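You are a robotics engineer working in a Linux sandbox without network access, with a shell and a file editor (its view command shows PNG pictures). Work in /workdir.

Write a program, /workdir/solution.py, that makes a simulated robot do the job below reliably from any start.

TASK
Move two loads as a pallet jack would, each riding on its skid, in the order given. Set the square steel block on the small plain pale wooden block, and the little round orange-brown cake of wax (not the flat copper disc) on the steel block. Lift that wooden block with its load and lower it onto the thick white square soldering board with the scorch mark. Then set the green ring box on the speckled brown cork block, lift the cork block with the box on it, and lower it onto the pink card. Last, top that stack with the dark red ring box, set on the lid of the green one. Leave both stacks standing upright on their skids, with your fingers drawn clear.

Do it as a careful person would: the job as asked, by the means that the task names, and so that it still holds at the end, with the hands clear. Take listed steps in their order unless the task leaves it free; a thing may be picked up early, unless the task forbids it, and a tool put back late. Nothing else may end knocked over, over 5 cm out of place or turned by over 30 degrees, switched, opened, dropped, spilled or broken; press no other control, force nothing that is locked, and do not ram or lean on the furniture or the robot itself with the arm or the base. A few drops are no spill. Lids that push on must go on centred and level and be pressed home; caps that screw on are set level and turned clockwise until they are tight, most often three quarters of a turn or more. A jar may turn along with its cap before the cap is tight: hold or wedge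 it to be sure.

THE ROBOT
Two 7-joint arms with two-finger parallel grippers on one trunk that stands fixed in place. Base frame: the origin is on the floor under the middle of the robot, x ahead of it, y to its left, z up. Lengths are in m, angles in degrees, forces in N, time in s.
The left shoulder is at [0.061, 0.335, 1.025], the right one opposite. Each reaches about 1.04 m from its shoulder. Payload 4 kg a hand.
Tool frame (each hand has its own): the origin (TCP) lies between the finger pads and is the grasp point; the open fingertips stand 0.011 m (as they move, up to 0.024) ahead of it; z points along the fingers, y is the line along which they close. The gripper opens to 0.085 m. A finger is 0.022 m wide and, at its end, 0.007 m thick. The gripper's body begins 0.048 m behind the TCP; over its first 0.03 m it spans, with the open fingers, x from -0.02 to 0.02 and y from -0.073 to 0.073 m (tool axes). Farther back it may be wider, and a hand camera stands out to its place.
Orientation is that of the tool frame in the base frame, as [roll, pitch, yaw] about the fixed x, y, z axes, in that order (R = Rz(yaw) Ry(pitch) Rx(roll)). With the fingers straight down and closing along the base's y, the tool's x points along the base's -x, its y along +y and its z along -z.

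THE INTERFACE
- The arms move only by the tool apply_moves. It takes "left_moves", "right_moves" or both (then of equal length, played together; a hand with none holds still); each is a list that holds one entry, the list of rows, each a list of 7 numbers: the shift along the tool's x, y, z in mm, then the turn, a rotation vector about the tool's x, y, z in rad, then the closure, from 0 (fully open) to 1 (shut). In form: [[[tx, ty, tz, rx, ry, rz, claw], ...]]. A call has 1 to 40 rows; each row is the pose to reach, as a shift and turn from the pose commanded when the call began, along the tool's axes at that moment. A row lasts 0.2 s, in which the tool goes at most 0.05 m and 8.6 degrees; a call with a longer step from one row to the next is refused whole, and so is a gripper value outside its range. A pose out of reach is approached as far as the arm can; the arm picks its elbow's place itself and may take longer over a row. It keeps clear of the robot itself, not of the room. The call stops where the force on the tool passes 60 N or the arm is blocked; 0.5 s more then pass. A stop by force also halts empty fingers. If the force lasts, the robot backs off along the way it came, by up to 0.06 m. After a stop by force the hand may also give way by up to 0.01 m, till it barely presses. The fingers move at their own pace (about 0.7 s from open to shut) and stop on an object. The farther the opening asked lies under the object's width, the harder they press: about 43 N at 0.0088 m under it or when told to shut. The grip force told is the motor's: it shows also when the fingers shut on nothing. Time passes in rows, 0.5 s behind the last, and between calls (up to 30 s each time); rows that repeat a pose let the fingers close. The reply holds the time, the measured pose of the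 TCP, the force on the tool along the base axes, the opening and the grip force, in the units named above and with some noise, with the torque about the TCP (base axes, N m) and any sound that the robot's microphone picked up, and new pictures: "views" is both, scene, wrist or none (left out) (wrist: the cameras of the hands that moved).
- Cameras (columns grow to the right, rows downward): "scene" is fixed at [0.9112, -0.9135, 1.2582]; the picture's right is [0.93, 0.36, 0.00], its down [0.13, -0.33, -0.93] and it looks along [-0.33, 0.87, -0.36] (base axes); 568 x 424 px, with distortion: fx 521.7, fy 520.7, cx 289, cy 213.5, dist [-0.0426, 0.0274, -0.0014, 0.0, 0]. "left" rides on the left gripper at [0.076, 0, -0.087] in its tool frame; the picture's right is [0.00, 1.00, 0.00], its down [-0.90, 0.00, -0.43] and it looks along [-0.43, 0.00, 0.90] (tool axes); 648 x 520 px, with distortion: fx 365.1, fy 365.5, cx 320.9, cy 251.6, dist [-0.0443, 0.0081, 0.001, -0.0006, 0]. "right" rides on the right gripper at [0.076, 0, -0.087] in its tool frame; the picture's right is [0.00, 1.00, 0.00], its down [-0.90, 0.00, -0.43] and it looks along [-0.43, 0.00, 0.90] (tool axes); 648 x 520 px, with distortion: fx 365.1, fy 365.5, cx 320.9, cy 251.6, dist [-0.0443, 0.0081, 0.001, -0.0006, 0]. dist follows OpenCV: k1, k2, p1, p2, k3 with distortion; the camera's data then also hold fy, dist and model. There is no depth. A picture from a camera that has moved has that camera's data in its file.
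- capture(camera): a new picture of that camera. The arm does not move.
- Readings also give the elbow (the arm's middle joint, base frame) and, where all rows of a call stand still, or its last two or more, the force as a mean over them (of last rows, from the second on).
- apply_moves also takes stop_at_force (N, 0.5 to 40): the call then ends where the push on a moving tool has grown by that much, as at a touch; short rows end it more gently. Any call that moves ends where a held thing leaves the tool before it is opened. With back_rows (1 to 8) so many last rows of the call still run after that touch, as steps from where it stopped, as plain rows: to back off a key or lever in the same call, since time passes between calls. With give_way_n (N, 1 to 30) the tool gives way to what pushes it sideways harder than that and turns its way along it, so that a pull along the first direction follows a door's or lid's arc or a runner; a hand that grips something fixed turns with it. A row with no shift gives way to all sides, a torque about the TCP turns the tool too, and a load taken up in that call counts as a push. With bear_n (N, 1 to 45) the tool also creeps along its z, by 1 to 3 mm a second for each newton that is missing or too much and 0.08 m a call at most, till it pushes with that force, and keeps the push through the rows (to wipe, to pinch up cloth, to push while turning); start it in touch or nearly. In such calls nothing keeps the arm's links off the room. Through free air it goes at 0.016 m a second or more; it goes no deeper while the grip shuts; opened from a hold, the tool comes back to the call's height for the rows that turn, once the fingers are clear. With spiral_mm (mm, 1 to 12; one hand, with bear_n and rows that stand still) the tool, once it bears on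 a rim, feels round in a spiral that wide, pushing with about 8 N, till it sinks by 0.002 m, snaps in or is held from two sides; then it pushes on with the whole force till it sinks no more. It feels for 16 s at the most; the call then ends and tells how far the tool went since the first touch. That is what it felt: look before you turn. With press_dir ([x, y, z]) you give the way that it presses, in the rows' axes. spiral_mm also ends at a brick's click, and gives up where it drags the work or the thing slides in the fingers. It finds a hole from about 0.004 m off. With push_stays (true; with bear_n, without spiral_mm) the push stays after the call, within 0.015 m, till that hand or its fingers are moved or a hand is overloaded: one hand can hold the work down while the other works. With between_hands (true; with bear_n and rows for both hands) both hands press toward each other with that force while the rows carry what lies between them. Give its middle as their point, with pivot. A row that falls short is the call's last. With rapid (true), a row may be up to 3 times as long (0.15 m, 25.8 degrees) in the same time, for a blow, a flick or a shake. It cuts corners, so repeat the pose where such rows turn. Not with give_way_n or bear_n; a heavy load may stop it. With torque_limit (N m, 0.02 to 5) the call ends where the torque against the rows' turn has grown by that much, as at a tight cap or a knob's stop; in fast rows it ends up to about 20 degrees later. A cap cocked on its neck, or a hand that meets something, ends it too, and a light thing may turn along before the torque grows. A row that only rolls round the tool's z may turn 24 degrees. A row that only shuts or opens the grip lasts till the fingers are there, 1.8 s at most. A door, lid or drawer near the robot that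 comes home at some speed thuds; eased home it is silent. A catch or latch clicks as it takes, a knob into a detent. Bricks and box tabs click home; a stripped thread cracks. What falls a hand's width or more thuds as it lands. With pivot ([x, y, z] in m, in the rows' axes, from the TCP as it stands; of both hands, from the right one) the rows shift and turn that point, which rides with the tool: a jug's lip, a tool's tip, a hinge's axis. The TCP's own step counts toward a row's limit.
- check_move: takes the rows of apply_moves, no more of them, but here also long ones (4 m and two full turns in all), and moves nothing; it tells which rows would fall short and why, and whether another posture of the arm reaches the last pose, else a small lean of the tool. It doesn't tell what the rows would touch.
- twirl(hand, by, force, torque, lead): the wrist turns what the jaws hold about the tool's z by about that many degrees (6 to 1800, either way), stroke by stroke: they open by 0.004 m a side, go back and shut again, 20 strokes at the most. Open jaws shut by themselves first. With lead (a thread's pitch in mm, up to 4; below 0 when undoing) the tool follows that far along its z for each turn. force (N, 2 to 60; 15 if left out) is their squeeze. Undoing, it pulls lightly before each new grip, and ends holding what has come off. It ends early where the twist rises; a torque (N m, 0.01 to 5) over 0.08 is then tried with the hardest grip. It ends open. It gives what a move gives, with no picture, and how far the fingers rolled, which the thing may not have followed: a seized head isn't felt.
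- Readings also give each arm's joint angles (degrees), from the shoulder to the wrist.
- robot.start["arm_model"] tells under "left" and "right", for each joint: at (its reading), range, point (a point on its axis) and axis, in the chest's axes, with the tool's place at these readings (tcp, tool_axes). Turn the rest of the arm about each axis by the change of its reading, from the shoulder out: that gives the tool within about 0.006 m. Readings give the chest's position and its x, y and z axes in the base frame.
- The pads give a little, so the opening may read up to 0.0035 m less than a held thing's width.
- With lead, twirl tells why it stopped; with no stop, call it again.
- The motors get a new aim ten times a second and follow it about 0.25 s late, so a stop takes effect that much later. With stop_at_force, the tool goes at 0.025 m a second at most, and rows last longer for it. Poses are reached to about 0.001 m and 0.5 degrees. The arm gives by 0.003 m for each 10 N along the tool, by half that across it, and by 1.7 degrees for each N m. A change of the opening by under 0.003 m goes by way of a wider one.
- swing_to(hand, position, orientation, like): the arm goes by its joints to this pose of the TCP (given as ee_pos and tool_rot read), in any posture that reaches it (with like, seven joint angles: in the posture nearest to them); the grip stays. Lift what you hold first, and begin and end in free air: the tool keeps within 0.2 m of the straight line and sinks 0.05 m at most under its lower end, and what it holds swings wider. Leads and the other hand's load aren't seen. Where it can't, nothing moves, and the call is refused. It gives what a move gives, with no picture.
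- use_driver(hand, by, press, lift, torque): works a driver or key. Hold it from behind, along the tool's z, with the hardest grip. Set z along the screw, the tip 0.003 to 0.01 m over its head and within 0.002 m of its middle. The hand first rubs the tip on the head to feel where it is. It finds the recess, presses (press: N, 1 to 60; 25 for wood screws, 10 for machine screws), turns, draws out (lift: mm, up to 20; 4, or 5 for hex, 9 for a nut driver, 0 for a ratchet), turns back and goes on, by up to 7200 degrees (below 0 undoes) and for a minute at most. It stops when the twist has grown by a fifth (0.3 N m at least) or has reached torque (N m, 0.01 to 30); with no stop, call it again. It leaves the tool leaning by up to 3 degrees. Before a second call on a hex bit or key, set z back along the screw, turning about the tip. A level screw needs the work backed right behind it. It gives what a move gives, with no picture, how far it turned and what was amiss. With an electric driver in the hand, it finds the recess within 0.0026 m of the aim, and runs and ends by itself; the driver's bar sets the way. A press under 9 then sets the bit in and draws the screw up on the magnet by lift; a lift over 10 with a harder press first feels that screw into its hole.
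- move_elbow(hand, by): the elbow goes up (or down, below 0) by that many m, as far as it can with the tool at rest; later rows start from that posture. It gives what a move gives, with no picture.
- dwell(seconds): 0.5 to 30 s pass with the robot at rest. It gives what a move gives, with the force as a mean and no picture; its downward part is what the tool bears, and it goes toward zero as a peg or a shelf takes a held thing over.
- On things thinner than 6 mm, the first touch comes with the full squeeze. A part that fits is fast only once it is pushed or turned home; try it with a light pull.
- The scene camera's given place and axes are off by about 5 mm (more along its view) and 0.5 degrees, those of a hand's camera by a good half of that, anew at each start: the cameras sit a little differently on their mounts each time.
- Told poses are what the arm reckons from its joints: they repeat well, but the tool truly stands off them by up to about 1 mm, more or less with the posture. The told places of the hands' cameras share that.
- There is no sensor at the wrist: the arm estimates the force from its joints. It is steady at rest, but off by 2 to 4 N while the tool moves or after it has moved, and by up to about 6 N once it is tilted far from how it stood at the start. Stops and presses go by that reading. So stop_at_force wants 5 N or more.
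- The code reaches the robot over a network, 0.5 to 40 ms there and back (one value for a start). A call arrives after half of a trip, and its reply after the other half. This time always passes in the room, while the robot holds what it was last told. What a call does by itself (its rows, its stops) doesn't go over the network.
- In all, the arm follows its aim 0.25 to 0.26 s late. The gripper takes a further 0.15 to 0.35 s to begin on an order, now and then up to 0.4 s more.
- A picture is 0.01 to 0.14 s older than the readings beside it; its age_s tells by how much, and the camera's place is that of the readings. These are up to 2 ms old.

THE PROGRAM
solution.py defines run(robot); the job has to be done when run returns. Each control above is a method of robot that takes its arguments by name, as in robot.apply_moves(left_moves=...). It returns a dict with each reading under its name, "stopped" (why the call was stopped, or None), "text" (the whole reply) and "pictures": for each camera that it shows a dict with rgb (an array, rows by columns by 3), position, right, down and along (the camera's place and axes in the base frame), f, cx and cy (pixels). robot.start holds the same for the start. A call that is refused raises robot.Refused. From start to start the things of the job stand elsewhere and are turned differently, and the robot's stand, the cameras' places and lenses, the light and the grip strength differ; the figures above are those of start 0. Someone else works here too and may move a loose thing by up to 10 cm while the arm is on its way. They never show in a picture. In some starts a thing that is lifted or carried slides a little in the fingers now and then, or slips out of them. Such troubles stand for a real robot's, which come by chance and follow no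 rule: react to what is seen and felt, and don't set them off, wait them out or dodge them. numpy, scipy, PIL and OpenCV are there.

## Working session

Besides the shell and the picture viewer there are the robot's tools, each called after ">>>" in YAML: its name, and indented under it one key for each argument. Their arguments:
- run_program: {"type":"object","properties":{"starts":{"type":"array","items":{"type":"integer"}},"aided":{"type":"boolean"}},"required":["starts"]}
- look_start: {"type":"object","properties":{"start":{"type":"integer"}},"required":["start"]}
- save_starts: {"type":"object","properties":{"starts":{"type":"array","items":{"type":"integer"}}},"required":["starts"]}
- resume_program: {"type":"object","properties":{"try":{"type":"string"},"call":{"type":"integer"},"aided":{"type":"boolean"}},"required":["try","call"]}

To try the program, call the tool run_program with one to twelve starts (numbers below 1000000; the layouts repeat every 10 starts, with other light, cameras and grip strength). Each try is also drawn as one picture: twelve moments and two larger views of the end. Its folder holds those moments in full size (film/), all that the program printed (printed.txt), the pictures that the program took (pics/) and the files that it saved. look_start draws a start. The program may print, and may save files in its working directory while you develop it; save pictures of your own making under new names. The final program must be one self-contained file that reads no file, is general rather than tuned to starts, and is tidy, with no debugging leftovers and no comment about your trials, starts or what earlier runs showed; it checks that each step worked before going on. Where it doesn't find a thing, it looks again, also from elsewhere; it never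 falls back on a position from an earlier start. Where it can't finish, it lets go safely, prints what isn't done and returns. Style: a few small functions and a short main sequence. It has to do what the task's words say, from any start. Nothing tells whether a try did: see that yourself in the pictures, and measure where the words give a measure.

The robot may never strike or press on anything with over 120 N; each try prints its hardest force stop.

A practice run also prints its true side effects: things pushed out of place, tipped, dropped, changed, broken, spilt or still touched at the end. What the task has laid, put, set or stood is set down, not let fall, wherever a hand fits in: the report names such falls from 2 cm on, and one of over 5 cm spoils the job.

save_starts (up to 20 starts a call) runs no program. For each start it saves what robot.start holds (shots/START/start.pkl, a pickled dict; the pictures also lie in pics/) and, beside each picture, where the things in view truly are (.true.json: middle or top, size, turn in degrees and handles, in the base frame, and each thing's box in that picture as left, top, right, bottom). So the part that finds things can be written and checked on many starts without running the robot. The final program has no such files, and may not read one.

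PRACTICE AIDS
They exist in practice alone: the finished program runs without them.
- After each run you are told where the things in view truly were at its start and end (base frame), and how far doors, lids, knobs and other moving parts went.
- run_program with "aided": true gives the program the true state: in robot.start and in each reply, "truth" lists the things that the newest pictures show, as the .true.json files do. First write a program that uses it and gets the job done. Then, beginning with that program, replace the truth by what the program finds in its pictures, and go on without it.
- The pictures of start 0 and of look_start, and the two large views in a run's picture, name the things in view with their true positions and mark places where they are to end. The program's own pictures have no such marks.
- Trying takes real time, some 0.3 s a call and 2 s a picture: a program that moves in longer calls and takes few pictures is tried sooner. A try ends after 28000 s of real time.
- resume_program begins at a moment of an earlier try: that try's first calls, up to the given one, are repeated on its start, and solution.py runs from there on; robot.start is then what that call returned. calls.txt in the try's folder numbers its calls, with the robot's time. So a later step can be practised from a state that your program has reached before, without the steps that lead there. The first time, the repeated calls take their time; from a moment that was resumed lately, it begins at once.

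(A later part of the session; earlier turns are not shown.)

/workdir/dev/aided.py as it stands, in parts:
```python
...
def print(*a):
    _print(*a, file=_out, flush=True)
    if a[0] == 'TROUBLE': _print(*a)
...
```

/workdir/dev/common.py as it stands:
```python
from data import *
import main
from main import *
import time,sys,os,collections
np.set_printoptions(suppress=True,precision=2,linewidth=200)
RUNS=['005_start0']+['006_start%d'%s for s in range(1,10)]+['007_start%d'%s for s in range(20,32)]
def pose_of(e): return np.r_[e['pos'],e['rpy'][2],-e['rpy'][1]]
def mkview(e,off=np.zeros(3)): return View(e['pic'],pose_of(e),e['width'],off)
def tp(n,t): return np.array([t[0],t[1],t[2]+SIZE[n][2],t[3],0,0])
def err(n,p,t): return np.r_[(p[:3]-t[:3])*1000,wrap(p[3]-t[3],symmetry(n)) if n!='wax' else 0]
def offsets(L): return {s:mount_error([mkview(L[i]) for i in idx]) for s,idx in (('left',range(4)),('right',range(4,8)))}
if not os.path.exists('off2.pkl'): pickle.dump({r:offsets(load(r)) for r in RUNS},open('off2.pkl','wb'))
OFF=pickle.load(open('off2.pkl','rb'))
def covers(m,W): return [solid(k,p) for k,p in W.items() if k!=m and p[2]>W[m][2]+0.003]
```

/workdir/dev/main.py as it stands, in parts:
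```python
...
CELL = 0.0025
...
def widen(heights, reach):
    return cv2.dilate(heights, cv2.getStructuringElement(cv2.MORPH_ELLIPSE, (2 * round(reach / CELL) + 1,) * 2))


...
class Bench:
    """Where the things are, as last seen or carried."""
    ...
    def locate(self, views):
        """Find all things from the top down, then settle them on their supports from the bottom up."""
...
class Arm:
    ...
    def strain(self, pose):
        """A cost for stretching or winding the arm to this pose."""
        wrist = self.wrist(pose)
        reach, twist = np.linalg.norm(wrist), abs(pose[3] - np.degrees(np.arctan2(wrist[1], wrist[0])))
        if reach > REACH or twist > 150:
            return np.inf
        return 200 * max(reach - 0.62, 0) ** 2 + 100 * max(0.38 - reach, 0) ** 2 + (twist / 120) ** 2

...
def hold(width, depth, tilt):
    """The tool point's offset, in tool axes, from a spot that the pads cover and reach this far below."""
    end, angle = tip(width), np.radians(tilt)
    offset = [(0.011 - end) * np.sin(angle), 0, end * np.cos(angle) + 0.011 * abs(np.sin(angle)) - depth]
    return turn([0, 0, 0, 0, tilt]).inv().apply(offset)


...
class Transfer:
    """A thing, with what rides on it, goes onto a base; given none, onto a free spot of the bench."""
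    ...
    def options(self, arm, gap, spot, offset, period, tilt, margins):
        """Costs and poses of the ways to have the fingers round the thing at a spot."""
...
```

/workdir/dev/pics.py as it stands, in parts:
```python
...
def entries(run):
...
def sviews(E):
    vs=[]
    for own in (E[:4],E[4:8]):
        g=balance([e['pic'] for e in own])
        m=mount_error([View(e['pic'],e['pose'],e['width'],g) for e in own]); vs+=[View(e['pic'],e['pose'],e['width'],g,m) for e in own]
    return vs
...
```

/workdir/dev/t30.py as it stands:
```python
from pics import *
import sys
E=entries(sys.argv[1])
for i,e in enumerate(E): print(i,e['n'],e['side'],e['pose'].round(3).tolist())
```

>>> run_program:
  starts: [610,611,612,613,614,615,616,617,618,619]

```text
start 610: the program ran to its end; ended at 322 s after 159 calls; force stops 0; side effects: none; picture: runs/037_start610/film.png
truly, at the start (base frame, m): steel bench block middle [0.587, 0.345, 0.862], turned 95.0 degrees; wooden block middle [0.591, 0.185, 0.861], turned -126.0 degrees; beeswax cake middle [0.822, 0.195, 0.86], turned -64.0 degrees; steel bench block top [0.587, 0.345, 0.872], turned 87.0 degrees; soldering board top [0.801, -0.065, 0.868], turned -90.0 degrees; ring box middle [0.6, -0.149, 0.865], turned 140.0 degrees; sanding block middle [0.599, 0.03, 0.868], turned 23.0 degrees; index card middle [0.78, -0.305, 0.854], turned -3.0 degrees; ring box middle [0.615, -0.457, 0.865], turned 159.0 degrees; green ring box lid middle [0.6, -0.149, 0.885], turned to -0.0 degrees (shut 0.0, open 95.0); small cup middle [0.786, 0.132, 0.866], turned -90.0 degrees; polishing point middle [0.809, 0.1, 0.86], turned -82.0 degrees; copper blank middle [0.62, -0.41, 0.854], turned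 -90.0 degrees; red ring box lid middle [0.615, -0.457, 0.885], turned to -0.0 degrees (shut 0.0, open 95.0)
truly, at the end (base frame, m): steel bench block middle [0.799, -0.065, 0.893], turned -5.0 degrees; wooden block middle [0.799, -0.066, 0.876], turned 176.0 degrees; beeswax cake middle [0.799, -0.064, 0.91], turned -128.0 degrees; steel bench block top [0.799, -0.065, 0.903], turned -13.0 degrees; ring box middle [0.782, -0.307, 0.897], turned 88.0 degrees; sanding block middle [0.782, -0.307, 0.87], turned -3.0 degrees; index card middle [0.78, -0.305, 0.854], turned -3.0 degrees; ring box middle [0.782, -0.308, 0.933], turned 87.0 degrees; green ring box lid middle [0.782, -0.307, 0.917], turned to -0.0 degrees (shut 0.0, open 95.0); copper blank middle [0.62, -0.41, 0.854], turned -90.0 degrees; copper tongs middle [0.591, -0.645, 0.858], turned -90.0 degrees; red ring box lid middle [0.782, -0.308, 0.953], turned to -0.0 degrees (shut 0.0, open 95.0); tongs leg middle [0.61, -0.639, 0.858], turned to -0.0 degrees (shut 0.0, open 10.0); bottle cap middle [0.75, -0.705, 0.979], turned -90.0 degrees; quench bowl middle [0.81, -0.44, 0.878], turned -90.0 degrees; cleaning solution bottle middle [0.75, -0.705, 0.918], turned -90.0 degrees
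truly, parts that move: green ring box lid turns from 0 (shut) to 95 (open) degrees: -0 at the start, -0 to -0 on the way, -0 at the end; red ring box lid turns from 0 (shut) to 95 (open) degrees: -0 at the start, -0 to -0 on the way, -0 at the end; tongs leg turns from 0 (shut) to 10 (open) degrees: -0 at the start, -0 to -0 on the way, -0 at the end; findings box catch turns from 0 (shut) to 80 (open) degrees: -0 at the start, -0 to -0 on the way, -0 at the end; findings box lid turns from 0 (shut) to 100 (open) degrees: -0 at the start, -0 to -0 on the way, -0 at the end; gas slider slides from 0 (shut) to 8 (open) mm: 0 at the start, 0 to 0 on the way, 0 at the end; igniter button slides from 0 (shut) to 5 (open) mm: -0 at the start, -0 to -0 on the way, -0 at the end
Both stacks stand in place.

start 611: the program ran to its end; ended at 361 s after 184 calls; force stops 0; side effects: none; picture: runs/037_start611/film.png
truly, at the start (base frame, m): steel bench block middle [0.542, 0.421, 0.862], turned 130.0 degrees; wooden block middle [0.671, 0.286, 0.861], turned -15.0 degrees; beeswax cake middle [0.825, 0.117, 0.86], turned -161.0 degrees; steel bench block top [0.542, 0.421, 0.872], turned 122.0 degrees; soldering board top [0.751, -0.065, 0.868], turned -90.0 degrees; ring box middle [0.653, -0.371, 0.865], turned 14.0 degrees; sanding block middle [0.53, 0.128, 0.868], turned 82.0 degrees; index card middle [0.553, -0.13, 0.854], turned -26.0 degrees; ring box middle [0.641, -0.508, 0.865], turned 85.0 degrees; green ring box lid middle [0.653, -0.371, 0.885], turned to -0.0 degrees (shut 0.0, open 95.0); small cup middle [0.736, 0.132, 0.866], turned -90.0 degrees; copper blank middle [0.57, -0.41, 0.854], turned -90.0 degrees; polishing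 point middle [0.759, 0.1, 0.86], turned -82.0 degrees; slate tile middle [0.742, -0.078, 0.855], turned -96.0 degrees; soldering board middle [0.751, -0.065, 0.862], turned -94.0 degrees
truly, at the end (base frame, m): steel bench block middle [0.749, -0.063, 0.893], turned 86.0 degrees; wooden block middle [0.751, -0.064, 0.876], turned -4.0 degrees; beeswax cake middle [0.748, -0.062, 0.91], turned -150.0 degrees; steel bench block top [0.749, -0.063, 0.903], turned 78.0 degrees; soldering board top [0.751, -0.065, 0.868], turned -90.0 degrees; ring box middle [0.551, -0.13, 0.897], turned 153.0 degrees; sanding block middle [0.553, -0.131, 0.87], turned 153.0 degrees; index card middle [0.553, -0.13, 0.854], turned -26.0 degrees; ring box middle [0.55, -0.131, 0.933], turned 63.0 degrees; green ring box lid middle [0.551, -0.13, 0.917], turned to -0.0 degrees (shut 0.0, open 95.0); copper blank middle [0.57, -0.41, 0.854], turned -90.0 degrees; red ring box lid middle [0.55, -0.131, 0.953], turned to -0.0 degrees (shut 0.0, open 95.0); copper tongs middle [0.541, -0.645, 0.858], turned -90.0 degrees; tongs leg middle [0.56, -0.639, 0.858], turned to -0.0 degrees (shut 0.0, open 10.0); quench bowl middle [0.76, -0.44, 0.878], turned -90.0 degrees; bottle cap middle [0.7, -0.705, 0.979], turned -90.0 degrees
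truly, parts that move: green ring box lid turns from 0 (shut) to 95 (open) degrees: -0 at the start, -0 to -0 on the way, -0 at the end; red ring box lid turns from 0 (shut) to 95 (open) degrees: -0 at the start, -0 to -0 on the way, -0 at the end; tongs leg turns from 0 (shut) to 10 (open) degrees: -0 at the start, -0 to -0 on the way, -0 at the end; findings box catch turns from 0 (shut) to 80 (open) degrees: -0 at the start, -0 to -0 on the way, -0 at the end; igniter button slides from 0 (shut) to 5 (open) mm: -0 at the start, -0 to -0 on the way, -0 at the end; findings box lid turns from 0 (shut) to 100 (open) degrees: -0 at the start, -0 to -0 on the way, -0 at the end
Looking again: the steel is not as it should be.
Both stacks stand in place.

start 612: the program ran to its end; ended at 329 s after 163 calls; force stops 0; side effects: none; picture: runs/037_start612/film.png
truly, at the start (base frame, m): steel bench block middle [0.505, 0.395, 0.862], turned -87.0 degrees; wooden block middle [0.604, 0.352, 0.861], turned -103.0 degrees; beeswax cake middle [0.498, 0.246, 0.86], turned 128.0 degrees; steel bench block top [0.505, 0.395, 0.872], turned -95.0 degrees; soldering board top [0.751, -0.015, 0.868], turned -90.0 degrees; ring box middle [0.577, -0.274, 0.865], turned 155.0 degrees; sanding block middle [0.54, 0.036, 0.868], turned -12.0 degrees; index card middle [0.639, -0.435, 0.854], turned 90.0 degrees; ring box middle [0.548, -0.444, 0.865], turned -126.0 degrees; green ring box lid middle [0.577, -0.274, 0.885], turned to -0.0 degrees (shut 0.0, open 95.0); copper blank middle [0.57, -0.36, 0.854], turned -90.0 degrees; red ring box lid middle [0.548, -0.444, 0.885], turned to -0.0 degrees (shut 0.0, open 95.0); slate tile middle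 [0.742, -0.028, 0.855], turned -96.0 degrees
truly, at the end (base frame, m): steel bench block middle [0.75, -0.013, 0.893], turned 176.0 degrees; wooden block middle [0.748, -0.014, 0.876], turned 176.0 degrees; beeswax cake middle [0.751, -0.012, 0.91], turned 51.0 degrees; steel bench block top [0.75, -0.013, 0.903], turned 168.0 degrees; soldering board top [0.751, -0.015, 0.868], turned -90.0 degrees; ring box middle [0.635, -0.434, 0.897], turned -119.0 degrees; sanding block middle [0.637, -0.434, 0.87], turned 60.0 degrees; index card middle [0.639, -0.435, 0.854], turned 90.0 degrees; ring box middle [0.635, -0.435, 0.933], turned -119.0 degrees; green ring box lid middle [0.635, -0.434, 0.917], turned to -0.0 degrees (shut 0.0, open 95.0); red ring box lid middle [0.635, -0.435, 0.953], turned to -0.0 degrees (shut 0.0, open 95.0); copper blank middle [0.57, -0.36, 0.854], turned -90.0 degrees; copper tongs middle [0.541, -0.595, 0.858], turned -90.0 degrees; tongs leg middle [0.56, -0.589, 0.858], turned to -0.0 degrees (shut 0.0, open 10.0); bottle cap middle [0.7, -0.655, 0.979], turned -90.0 degrees; cleaning solution bottle middle [0.7, -0.655, 0.918], turned -90.0 degrees
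truly, parts that move: green ring box lid turns from 0 (shut) to 95 (open) degrees: -0 at the start, -0 to -0 on the way, -0 at the end; red ring box lid turns from 0 (shut) to 95 (open) degrees: -0 at the start, -0 to -0 on the way, -0 at the end; tongs leg turns from 0 (shut) to 10 (open) degrees: -0 at the start, -0 to -0 on the way, -0 at the end; findings box catch turns from 0 (shut) to 80 (open) degrees: -0 at the start, -0 to -0 on the way, -0 at the end; gas slider slides from 0 (shut) to 8 (open) mm: 0 at the start, 0 to 0 on the way, 0 at the end
Both stacks stand in place.

start 613: the program ran to its end; ended at 322 s after 161 calls; force stops 0; side effects: none; picture: runs/037_start613/film.png
truly, at the start (base frame, m): steel bench block middle [0.574, 0.343, 0.862], turned -47.0 degrees; wooden block middle [0.679, 0.151, 0.861], turned -83.0 degrees; beeswax cake middle [0.707, 0.368, 0.86], turned 177.0 degrees; steel bench block top [0.574, 0.343, 0.872], turned -55.0 degrees; soldering board top [0.801, -0.065, 0.868], turned -90.0 degrees; ring box middle [0.622, -0.185, 0.865], turned -111.0 degrees; sanding block middle [0.577, 0.021, 0.868], turned 77.0 degrees; index card middle [0.71, -0.29, 0.854], turned 0.0 degrees; ring box middle [0.615, -0.339, 0.865], turned -12.0 degrees; green ring box lid middle [0.622, -0.185, 0.885], turned to -0.0 degrees (shut 0.0, open 95.0); red ring box lid middle [0.615, -0.339, 0.885], turned to -0.0 degrees (shut 0.0, open 95.0); copper blank middle [0.62, -0.41, 0.854], turned -90.0 degrees; small cup middle [0.786, 0.132, 0.866], turned -90.0 degrees
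truly, at the end (base frame, m): steel bench block middle [0.799, -0.066, 0.893], turned -5.0 degrees; wooden block middle [0.8, -0.066, 0.876], turned -4.0 degrees; beeswax cake middle [0.799, -0.067, 0.91], turned -114.0 degrees; steel bench block top [0.799, -0.066, 0.903], turned -13.0 degrees; soldering board top [0.801, -0.065, 0.868], turned -90.0 degrees; ring box middle [0.709, -0.29, 0.897], turned 180.0 degrees; sanding block middle [0.709, -0.29, 0.87], turned 0.0 degrees; index card middle [0.71, -0.29, 0.854], turned 0.0 degrees; ring box middle [0.71, -0.289, 0.933], turned -91.0 degrees; green ring box lid middle [0.709, -0.29, 0.917], turned to -0.0 degrees (shut 0.0, open 95.0); copper blank middle [0.62, -0.41, 0.854], turned -90.0 degrees; red ring box lid middle [0.71, -0.289, 0.953], turned to -0.0 degrees (shut 0.0, open 95.0); copper tongs middle [0.591, -0.645, 0.858], turned -90.0 degrees; tongs leg middle [0.61, -0.639, 0.858], turned to -0.0 degrees (shut 0.0, open 10.0); bottle cap middle [0.75, -0.705, 0.979], turned -90.0 degrees; quench bowl middle [0.81, -0.44, 0.878], turned -90.0 degrees
truly, parts that move: green ring box lid turns from 0 (shut) to 95 (open) degrees: -0 at the start, -0 to -0 on the way, -0 at the end; red ring box lid turns from 0 (shut) to 95 (open) degrees: -0 at the start, -0 to -0 on the way, -0 at the end; tongs leg turns from 0 (shut) to 10 (open) degrees: -0 at the start, -0 to -0 on the way, -0 at the end; findings box catch turns from 0 (shut) to 80 (open) degrees: -0 at the start, -0 to -0 on the way, -0 at the end; findings box lid turns from 0 (shut) to 100 (open) degrees: -0 at the start, -0 to -0 on the way, -0 at the end; igniter button slides from 0 (shut) to 5 (open) mm: -0 at the start, -0 to -0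 on the way, -0 at the end
Both stacks stand in place.

start 614: the program ran to its end; ended at 357 s after 187 calls; force stops 0; side effects: none; picture: runs/037_start614/film.png
truly, at the start (base frame, m): steel bench block middle [0.722, 0.441, 0.862], turned 94.0 degrees; wooden block middle [0.717, 0.24, 0.861], turned -117.0 degrees; beeswax cake middle [0.634, 0.248, 0.86], turned 2.0 degrees; steel bench block top [0.722, 0.441, 0.872], turned 86.0 degrees; soldering board top [0.801, -0.115, 0.868], turned -90.0 degrees; ring box middle [0.556, -0.189, 0.865], turned -68.0 degrees; sanding block middle [0.588, -0.092, 0.868], turned -172.0 degrees; index card middle [0.692, -0.338, 0.854], turned -172.0 degrees; ring box middle [0.684, -0.447, 0.865], turned 114.0 degrees; green ring box lid middle [0.556, -0.189, 0.885], turned to -0.0 degrees (shut 0.0, open 95.0); copper blank middle [0.62, -0.46, 0.854], turned -90.0 degrees; red ring box lid middle [0.684, -0.447, 0.885], turned to -0.0 degrees (shut 0.0, open 95.0)
truly, at the end (base frame, m): steel bench block middle [0.799, -0.116, 0.893], turned -4.0 degrees; wooden block middle [0.797, -0.117, 0.876], turned 176.0 degrees; beeswax cake middle [0.801, -0.114, 0.91], turned -86.0 degrees; steel bench block top [0.799, -0.116, 0.903], turned -12.0 degrees; soldering board top [0.801, -0.115, 0.868], turned -90.0 degrees; ring box middle [0.69, -0.339, 0.897], turned -83.0 degrees; sanding block middle [0.693, -0.339, 0.87], turned -172.0 degrees; index card middle [0.692, -0.338, 0.854], turned -172.0 degrees; ring box middle [0.69, -0.339, 0.933], turned 97.0 degrees; green ring box lid middle [0.69, -0.339, 0.917], turned to -0.0 degrees (shut 0.0, open 95.0); red ring box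 lid middle [0.69, -0.339, 0.953], turned to -0.0 degrees (shut 0.0, open 95.0); copper blank middle [0.62, -0.46, 0.854], turned -90.0 degrees; copper tongs middle [0.591, -0.695, 0.858], turned -90.0 degrees; tongs leg middle [0.61, -0.689, 0.858], turned to -0.0 degrees (shut 0.0, open 10.0); quench bowl middle [0.81, -0.49, 0.878], turned -90.0 degrees
truly, parts that move: green ring box lid turns from 0 (shut) to 95 (open) degrees: -0 at the start, -0 to -0 on the way, -0 at the end; red ring box lid turns from 0 (shut) to 95 (open) degrees: -0 at the start, -0 to -0 on the way, -0 at the end; tongs leg turns from 0 (shut) to 10 (open) degrees: -0 at the start, -0 to -0 on the way, -0 at the end; findings box catch turns from 0 (shut) to 80 (open) degrees: -0 at the start, -0 to -0 on the way, -0 at the end; findings box lid turns from 0 (shut) to 100 (open) degrees: -0 at the start, -0 to -0 on the way, -0 at the end
Looking again: the wax is not as it should be.
Both stacks stand in place.

start 615: the program ran to its end; ended at 319 s after 162 calls; force stops 0; side effects: none; picture: runs/037_start615/film.png
truly, at the start (base frame, m): steel bench block middle [0.799, 0.216, 0.862], turned 154.0 degrees; wooden block middle [0.631, 0.184, 0.861], turned 43.0 degrees; beeswax cake middle [0.71, 0.338, 0.86], turned 163.0 degrees; steel bench block top [0.799, 0.216, 0.872], turned 146.0 degrees; soldering board top [0.801, -0.065, 0.868], turned -90.0 degrees; ring box middle [0.613, -0.218, 0.865], turned -75.0 degrees; sanding block middle [0.591, -0.113, 0.868], turned 93.0 degrees; index card middle [0.767, -0.328, 0.854], turned -3.0 degrees; ring box middle [0.557, -0.499, 0.865], turned -76.0 degrees; green ring box lid middle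 [0.613, -0.218, 0.885], turned to -0.0 degrees (shut 0.0, open 95.0); copper blank middle [0.62, -0.41, 0.854], turned -90.0 degrees; red ring box lid middle [0.557, -0.499, 0.885], turned to -0.0 degrees (shut 0.0, open 95.0)
truly, at the end (base frame, m): steel bench block middle [0.803, -0.061, 0.893], turned 86.0 degrees; wooden block middle [0.801, -0.062, 0.876], turned -4.0 degrees; beeswax cake middle [0.803, -0.06, 0.91], turned 115.0 degrees; steel bench block top [0.803, -0.061, 0.903], turned 78.0 degrees; soldering board top [0.801, -0.065, 0.868], turned -90.0 degrees; ring box middle [0.769, -0.328, 0.897], turned -93.0 degrees; sanding block middle [0.769, -0.327, 0.87], turned -3.0 degrees; index card middle [0.767, -0.328, 0.854], turned -3.0 degrees; ring box middle [0.77, -0.328, 0.933], turned -94.0 degrees; green ring box lid middle [0.769, -0.328, 0.917], turned to -0.0 degrees (shut 0.0, open 95.0); copper blank middle [0.62, -0.41, 0.854], turned -90.0 degrees; red ring box lid middle [0.77, -0.328, 0.953], turned to -0.0 degrees (shut 0.0, open 95.0); copper tongs middle [0.591, -0.645, 0.858], turned -90.0 degrees; tongs leg middle [0.61, -0.639, 0.858], turned to -0.0 degrees (shut 0.0, open 10.0); bottle cap middle [0.75, -0.705, 0.979], turned -90.0 degrees; quench bowl middle [0.81, -0.44, 0.878], turned -90.0 degrees
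truly, parts that move: green ring box lid turns from 0 (shut) to 95 (open) degrees: -0 at the start, -0 to -0 on the way, -0 at the end; red ring box lid turns from 0 (shut) to 95 (open) degrees: -0 at the start, -0 to -0 on the way, -0 at the end; tongs leg turns from 0 (shut) to 10 (open) degrees: -0 at the start, -0 to -0 on the way, -0 at the end; findings box catch turns from 0 (shut) to 80 (open) degrees: -0 at the start, -0 to -0 on the way, -0 at the end; igniter button slides from 0 (shut) to 5 (open) mm: -0 at the start, -0 to -0 on the way, -0 at the end; findings box lid turns from 0 (shut) to 100 (open) degrees: -0 at the start, -0 to -0 on the way, -0 at the end
Both stacks stand in place.

start 616: the program ran to its end; ended at 304 s after 158 calls; force stops 0; side effects: none; picture: runs/037_start616/film.png
truly, at the start (base frame, m): steel bench block middle [0.695, 0.39, 0.862], turned -141.0 degrees; wooden block middle [0.652, 0.225, 0.861], turned 89.0 degrees; beeswax cake middle [0.751, 0.303, 0.86], turned 29.0 degrees; steel bench block top [0.695, 0.39, 0.872], turned -149.0 degrees; soldering board top [0.751, -0.015, 0.868], turned -90.0 degrees; ring box middle [0.519, -0.352, 0.865], turned 65.0 degrees; sanding block middle [0.564, 0.005, 0.868], turned -68.0 degrees; index card middle [0.561, -0.128, 0.856], turned -166.0 degrees; ring box middle [0.653, -0.328, 0.865], turned 153.0 degrees; green ring box lid middle [0.519, -0.352, 0.885], turned to -0.0 degrees (shut 0.0, open 95.0); copper blank middle [0.57, -0.36, 0.854], turned -90.0 degrees; red ring box lid middle [0.653, -0.328, 0.885], turned to -0.0 degrees (shut 0.0, open 95.0); small cup middle [0.736, 0.182, 0.866], turned -90.0 degrees; polishing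 point middle [0.759, 0.15, 0.86], turned -82.0 degrees; soldering board middle [0.751, -0.015, 0.862], turned -94.0 degrees; slate tile middle [0.742, -0.028, 0.855], turned -96.0 degrees
truly, at the end (base frame, m): steel bench block middle [0.75, -0.018, 0.893], turned -94.0 degrees; wooden block middle [0.749, -0.016, 0.876], turned 176.0 degrees; beeswax cake middle [0.751, -0.018, 0.91], turned 113.0 degrees; steel bench block top [0.75, -0.018, 0.903], turned -102.0 degrees; soldering board top [0.751, -0.015, 0.868], turned -90.0 degrees; ring box middle [0.558, -0.123, 0.898], turned 15.0 degrees; sanding block middle [0.555, -0.127, 0.871], turned -166.0 degrees; index card middle [0.56, -0.128, 0.856], turned -167.0 degrees; ring box middle [0.556, -0.12, 0.934], turned -165.0 degrees; green ring box lid middle [0.558, -0.122, 0.918], turned to -0.0 degrees (shut 0.0, open 95.0); copper blank middle [0.57, -0.36, 0.854], turned -90.0 degrees; copper tongs middle [0.541, -0.595, 0.858], turned -90.0 degrees; tongs leg middle [0.56, -0.589, 0.858], turned to -0.0 degrees (shut 0.0, open 10.0); bottle cap middle [0.7, -0.655, 0.979], turned -90.0 degrees; cleaning solution bottle middle [0.7, -0.655, 0.918], turned -90.0 degrees; quench bowl middle [0.76, -0.39, 0.878], turned -90.0 degrees
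truly, parts that move: green ring box lid turns from 0 (shut) to 95 (open) degrees: -0 at the start, -0 to -0 on the way, -0 at the end; red ring box lid turns from 0 (shut) to 95 (open) degrees: -0 at the start, -0 to -0 on the way, -0 at the end; tongs leg turns from 0 (shut) to 10 (open) degrees: -0 at the start, -0 to -0 on the way, -0 at the end; findings box catch turns from 0 (shut) to 80 (open) degrees: -0 at the start, -0 to -0 on the way, -0 at the end; igniter button slides from 0 (shut) to 5 (open) mm: -0 at the start, -0 to -0 on the way, -0 at the end; findings box lid turns from 0 (shut) to 100 (open) degrees: -0 at the start, -0 to -0 on the way, -0 at the end
Both stacks stand in place.

start 617: the program ran to its end; ended at 319 s after 158 calls; force stops 0; side effects: none; picture: runs/037_start617/film.png
truly, at the start (base frame, m): steel bench block middle [0.523, 0.316, 0.862], turned -170.0 degrees; wooden block middle [0.665, 0.284, 0.861], turned 37.0 degrees; beeswax cake middle [0.655, 0.117, 0.86], turned -17.0 degrees; steel bench block top [0.523, 0.316, 0.872], turned -178.0 degrees; soldering board top [0.751, -0.065, 0.868], turned -90.0 degrees; ring box middle [0.583, -0.007, 0.865], turned -88.0 degrees; sanding block middle [0.544, 0.098, 0.868], turned -152.0 degrees; index card middle [0.651, -0.293, 0.856], turned -160.0 degrees; ring box middle [0.523, -0.095, 0.865], turned 165.0 degrees; green ring box lid middle [0.583, -0.007, 0.885], turned to -0.0 degrees (shut 0.0, open 95.0); red ring box lid middle [0.523, -0.095, 0.885], turned to -0.0 degrees (shut 0.0, open 95.0); small cup middle [0.736, 0.132, 0.866], turned -90.0 degrees; polishing point middle [0.759, 0.1, 0.86], turned -82.0 degrees; findings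 box catch middle [0.87, 0.303, 0.883], turned to -0.0 degrees (shut 0.0, open 80.0); soldering board middle [0.751, -0.065, 0.862], turned -94.0 degrees
truly, at the end (base frame, m): steel bench block middle [0.751, -0.063, 0.893], turned 176.0 degrees; wooden block middle [0.751, -0.064, 0.876], turned -4.0 degrees; beeswax cake middle [0.751, -0.064, 0.91], turned -51.0 degrees; steel bench block top [0.751, -0.063, 0.903], turned 168.0 degrees; soldering board top [0.751, -0.065, 0.868], turned -90.0 degrees; ring box middle [0.651, -0.291, 0.899], turned -70.0 degrees; sanding block middle [0.653, -0.291, 0.872], turned -160.0 degrees; index card middle [0.651, -0.293, 0.856], turned -161.0 degrees; ring box middle [0.65, -0.29, 0.934], turned -159.0 degrees; green ring box lid middle [0.651, -0.291, 0.918], turned to -0.0 degrees (shut 0.0, open 95.0); red ring box lid middle [0.65, -0.291, 0.954], turned to -0.0 degrees (shut 0.0, open 95.0); copper blank middle [0.57, -0.41, 0.854], turned -90.0 degrees; copper tongs middle [0.541, -0.645, 0.858], turned -90.0 degrees; tongs leg middle [0.56, -0.639, 0.858], turned to -0.0 degrees (shut 0.0, open 10.0); bottle cap middle [0.7, -0.705, 0.979], turned -90.0 degrees; quench bowl middle [0.76, -0.44, 0.878], turned -90.0 degrees
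truly, parts that move: green ring box lid turns from 0 (shut) to 95 (open) degrees: -0 at the start, -0 to -0 on the way, -0 at the end; red ring box lid turns from 0 (shut) to 95 (open) degrees: -0 at the start, -0 to -0 on the way, -0 at the end; findings box catch turns from 0 (shut) to 80 (open) degrees: -0 at the start, -0 to -0 on the way, -0 at the end; findings box lid turns from 0 (shut) to 100 (open) degrees: -0 at the start, -0 to -0 on the way, -0 at the end; igniter button slides from 0 (shut) to 5 (open) mm: -0 at the start, -0 to -0 on the way, -0 at the end; tongs leg turns from 0 (shut) to 10 (open) degrees: -0 at the start, -0 to -0 on the way, -0 at the end; gas slider slides from 0 (shut) to 8 (open) mm: 0 at the start, 0 to 0 on the way, 0 at the end
Both stacks stand in place.

start 618: the program ran to its end; ended at 325 s after 161 calls; force stops 0; side effects: none; picture: runs/037_start618/film.png
truly, at the start (base frame, m): steel bench block middle [0.603, 0.445, 0.862], turned -157.0 degrees; wooden block middle [0.67, 0.184, 0.861], turned -110.0 degrees; beeswax cake middle [0.839, 0.364, 0.86], turned 81.0 degrees; steel bench block top [0.603, 0.445, 0.872], turned -165.0 degrees; soldering board top [0.801, -0.065, 0.868], turned -90.0 degrees; ring box middle [0.551, -0.133, 0.865], turned -85.0 degrees; sanding block middle [0.594, -0.015, 0.868], turned 87.0 degrees; index card middle [0.628, -0.492, 0.854], turned 177.0 degrees; ring box middle [0.632, -0.196, 0.865], turned -125.0 degrees; green ring box lid middle [0.551, -0.133, 0.885], turned to -0.0 degrees (shut 0.0, open 95.0); red ring box lid middle [0.632, -0.196, 0.885], turned to -0.0 degrees (shut 0.0, open 95.0); copper blank middle [0.62, -0.41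, 0.854], turned -90.0 degrees; slate tile middle [0.792, -0.078, 0.855], turned -96.0 degrees
truly, at the end (base frame, m): steel bench block middle [0.799, -0.064, 0.893], turned 86.0 degrees; wooden block middle [0.8, -0.065, 0.876], turned 176.0 degrees; beeswax cake middle [0.799, -0.064, 0.91], turned 2.0 degrees; steel bench block top [0.799, -0.064, 0.903], turned 78.0 degrees; soldering board top [0.801, -0.065, 0.868], turned -90.0 degrees; ring box middle [0.628, -0.493, 0.897], turned 176.0 degrees; sanding block middle [0.628, -0.493, 0.87], turned -4.0 degrees; index card middle [0.628, -0.492, 0.854], turned 177.0 degrees; ring box middle [0.628, -0.494, 0.933], turned -94.0 degrees; green ring box lid middle [0.628, -0.493, 0.917], turned to -0.0 degrees (shut 0.0, open 95.0); red ring box lid middle [0.628, -0.494, 0.953], turned to -0.0 degrees (shut 0.0, open 95.0); copper blank middle [0.62, -0.41, 0.854], turned -90.0 degrees; copper tongs middle [0.591, -0.645, 0.858], turned -90.0 degrees; tongs leg middle [0.61, -0.639, 0.858], turned to -0.0 degrees (shut 0.0, open 10.0); bottle cap middle [0.75, -0.705, 0.979], turned -90.0 degrees; quench bowl middle [0.81, -0.44, 0.878], turned -90.0 degrees
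truly, parts that move: green ring box lid turns from 0 (shut) to 95 (open) degrees: -0 at the start, -0 to -0 on the way, -0 at the end; red ring box lid turns from 0 (shut) to 95 (open) degrees: -0 at the start, -0 to -0 on the way, -0 at the end; findings box catch turns from 0 (shut) to 80 (open) degrees: -0 at the start, -0 to -0 on the way, -0 at the end; tongs leg turns from 0 (shut) to 10 (open) degrees: -0 at the start, -0 to -0 on the way, -0 at the end; findings box lid turns from 0 (shut) to 100 (open) degrees: -0 at the start, -0 to -0 on the way, -0 at the end; igniter button slides from 0 (shut) to 5 (open) mm: -0 at the start, -0 to -0 on the way, -0 at the end
Both stacks stand in place.

start 619: the program ran to its end; ended at 331 s after 163 calls; force stops 0; side effects: none; picture: runs/037_start619/film.png
truly, at the start (base frame, m): steel bench block middle [0.794, 0.258, 0.862], turned 165.0 degrees; wooden block middle [0.627, 0.065, 0.861], turned 54.0 degrees; beeswax cake middle [0.87, 0.139, 0.86], turned -133.0 degrees; steel bench block top [0.794, 0.258, 0.872], turned 157.0 degrees; soldering board top [0.851, -0.115, 0.868], turned -90.0 degrees; ring box middle [0.603, -0.192, 0.865], turned 74.0 degrees; sanding block middle [0.628, -0.047, 0.868], turned 175.0 degrees; index card middle [0.829, -0.348, 0.856], turned -29.0 degrees; ring box middle [0.678, -0.376, 0.865], turned 9.0 degrees; green ring box lid middle [0.603, -0.192, 0.885], turned to -0.0 degrees (shut 0.0, open 95.0); red ring box lid middle [0.678, -0.376, 0.885], turned to -0.0 degrees (shut 0.0, open 95.0); copper blank middle [0.67, -0.46, 0.854], turned -90.0 degrees; slate tile middle [0.842, -0.128, 0.855], turned -96.0 degrees; soldering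 board middle [0.851, -0.115, 0.862], turned -94.0 degrees
truly, at the end (base frame, m): steel bench block middle [0.853, -0.116, 0.893], turned 86.0 degrees; wooden block middle [0.852, -0.115, 0.876], turned -4.0 degrees; beeswax cake middle [0.855, -0.117, 0.91], turned 164.0 degrees; steel bench block top [0.853, -0.116, 0.903], turned 78.0 degrees; soldering board top [0.851, -0.115, 0.868], turned -90.0 degrees; ring box middle [0.831, -0.351, 0.898], turned 61.0 degrees; sanding block middle [0.828, -0.35, 0.871], turned 152.0 degrees; index card middle [0.828, -0.35, 0.856], turned -27.0 degrees; ring box middle [0.831, -0.351, 0.934], turned -30.0 degrees; green ring box lid middle [0.832, -0.351, 0.918], turned to -0.0 degrees (shut 0.0, open 95.0); copper blank middle [0.67, -0.46, 0.854], turned -90.0 degrees; red ring box lid middle [0.831, -0.351, 0.954], turned to -0.0 degrees (shut 0.0, open 95.0); copper tongs middle [0.641, -0.695, 0.858], turned -90.0 degrees; tongs leg middle [0.66, -0.689, 0.858], turned to -0.0 degrees (shut 0.0, open 10.0); quench bowl middle [0.86, -0.49, 0.878], turned -90.0 degrees
truly, parts that move: green ring box lid turns from 0 (shut) to 95 (open) degrees: -0 at the start, -0 to -0 on the way, -0 at the end; red ring box lid turns from 0 (shut) to 95 (open) degrees: -0 at the start, -0 to -0 on the way, -0 at the end; findings box catch turns from 0 (shut) to 80 (open) degrees: -0 at the start, -0 to -0 on the way, -0 at the end; tongs leg turns from 0 (shut) to 10 (open) degrees: -0 at the start, -0 to -0 on the way, -0 at the end; findings box lid turns from 0 (shut) to 100 (open) degrees: -0 at the start, -0 to -0 on the way, -0 at the end; igniter button slides from 0 (shut) to 5 (open) mm: -0 at the start, -0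 to -0 on the way, -0 at the end
Both stacks stand in place.
```

```bash
cd /workdir/dev; python3 t30.py 037_start612 | sed -n 24,36p; python3 t30.py 022_start302 | tail -22 | head -12; cat > t56.py <<'EOF'
from pics import *
E=entries('037_start612')
b=Bench(); b.locate(sviews(E[:8]))
c=b.places['cork']; b.places['green']=np.r_[c[:2],c[2]+0.036,c[3],0,0]
for n in ('wood','steel','wax'): b.places[n][:2]=b.places['board'][:2]; b.places[n][2]+=0.03
t=Transfer(b,'cork','card',[])
class A(Arm):
    def __init__(s,side): s.side,s.sign=side,1 if side=='left' else -1
margins=[[widen(h,k*CELL) for k in range(7)] for h in (t.heights,b.clutter)]
print({n:p.round(3).tolist() for n,p in b.places.items() if n in('card','red','cork')})
for tilt in (0,15,30,45):
  for gap in (0.085,0.075):
    off=hold(0.062,0,tilt); arm=A('right')
    o=sorted(t.options(arm,gap,t.goal+[0,0,0.015,0,0,0],off,15,tilt,margins),key=lambda x:x[1][3])
    print(tilt,gap,' '.join('%d:%.1f(%.1f)'%(p[3],c,arm.strain(p)) for c,p in o if 55<abs(p[3])<125))
EOF
python3 t56.py
```

```text
23 107 right [0.575, -0.273, 1.013, -24.828, 10.278]
24 110 right [0.574, -0.273, 0.929, -24.921, 9.648]
25 112 right [0.576, -0.273, 0.884, -25.408, 10.148]
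26 117 right [0.539, 0.038, 0.933, -11.731, 9.984]
27 128 right [0.539, 0.039, 1.043, -11.106, 10.157]
28 133 right [0.539, 0.038, 1.017, -11.152, 5.416]
29 135 right [0.539, 0.039, 0.964, -11.685, 4.937]
30 137 right [0.539, 0.037, 0.887, -11.658, 4.924]
31 148 right [0.638, -0.436, 0.943, 59.816, 5.279]
32 155 right [0.637, -0.435, 1.02, 59.828, 5.119]
33 159 right [0.547, -0.445, 1.013, -35.225, 5.369]
34 161 right [0.547, -0.442, 0.928, -35.591, 5.178]
35 164 right [0.547, -0.444, 0.882, -35.586, 4.694]
47 171 right [0.538, 0.038, 0.934, -11.624, 10.039]
48 181 right [0.538, 0.037, 1.043, -11.678, 9.916]
49 182 right [0.538, 0.037, 1.043, -11.667, 9.902]
50 186 right [0.54, 0.038, 1.018, -11.701, 5.513]
51 188 right [0.539, 0.038, 0.964, -11.743, 5.043]
52 191 right [0.539, 0.037, 0.886, -11.275, 5.013]
53 195 right [0.641, -0.434, 0.928, -89.417, 5.356]
54 204 right [0.64, -0.434, 1.019, -89.787, 5.197]
55 209 right [0.548, -0.443, 1.012, -35.488, 4.869]
56 211 right [0.548, -0.442, 0.928, -35.426, 5.105]
57 213 right [0.548, -0.443, 0.883, -35.93, 5.046]
58 217 right [0.641, -0.433, 0.971, 0.436, 5.316]
{'red': [0.547, -0.444, 0.889, 54.562, 0.0, 0.0], 'cork': [0.54, 0.038, 0.883, 168.509, 0.0, 0.0], 'card': [0.638, -0.435, 0.855, 90.258, 0.0, 0.0]}
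0 0.085 -119:0.9(0.9) -104:4.8(0.6) -89:4.6(0.5) -74:6.3(0.3) -59:1.7(0.2) 60:0.4(0.4) 75:4.7(0.5) 90:4.9(0.7) 105:6.9(0.9) 120:2.7(1.2)
0 0.075 -119:0.9(0.9) -104:2.2(0.6) -89:3.1(0.5) -74:3.1(0.3) -59:0.9(0.2) 60:0.4(0.4) 75:2.1(0.5) 90:3.4(0.7) 105:3.7(0.9) 120:1.9(1.2)
15 0.085 -119:1.2(1.2) -104:5.0(0.8) -89:6.5(0.5) -74:6.4(0.4) -59:1.7(0.2) 60:0.4(0.4) 75:4.8(0.6) 90:5.1(0.9) 105:7.4(1.4) 120:3.5(2.0)
15 0.075 -119:1.2(1.2) -104:3.6(0.8) -89:3.2(0.5) -74:3.0(0.4) -59:0.9(0.2) 60:0.4(0.4) 75:3.3(0.6) 90:3.6(0.9) 105:4.2(1.4) 120:2.8(2.0)
30 0.085 -119:2.0(1.9) -104:6.5(1.0) -89:7.0(0.6) -74:6.4(0.4) -59:1.8(0.3) 60:0.5(0.5) 75:4.9(0.7) 90:7.3(1.3) 105:9.1(2.3) 120:6.4(3.6)
30 0.075 -119:2.2(1.9) -104:4.0(1.0) -89:3.3(0.6) -74:3.1(0.4) -59:1.0(0.3) 60:0.5(0.5) 75:3.4(0.7) 90:3.9(1.3) 105:5.1(2.3) 120:5.8(3.6)
45 0.085 -119:6.8(2.7) -104:4.4(1.3) -89:7.1(0.7) -74:4.7(0.5) -59:1.9(0.4) 60:0.6(0.6) 75:5.0(0.8) 90:7.7(1.7) 105:6.8(3.4)
45 0.075 -119:4.8(2.7) -104:4.7(1.3) -89:3.4(0.7) -74:3.2(0.5) -59:4.5(0.4) 60:2.1(0.6) 75:5.0(0.8) 90:4.3(1.7) 105:6.4(3.4)
```

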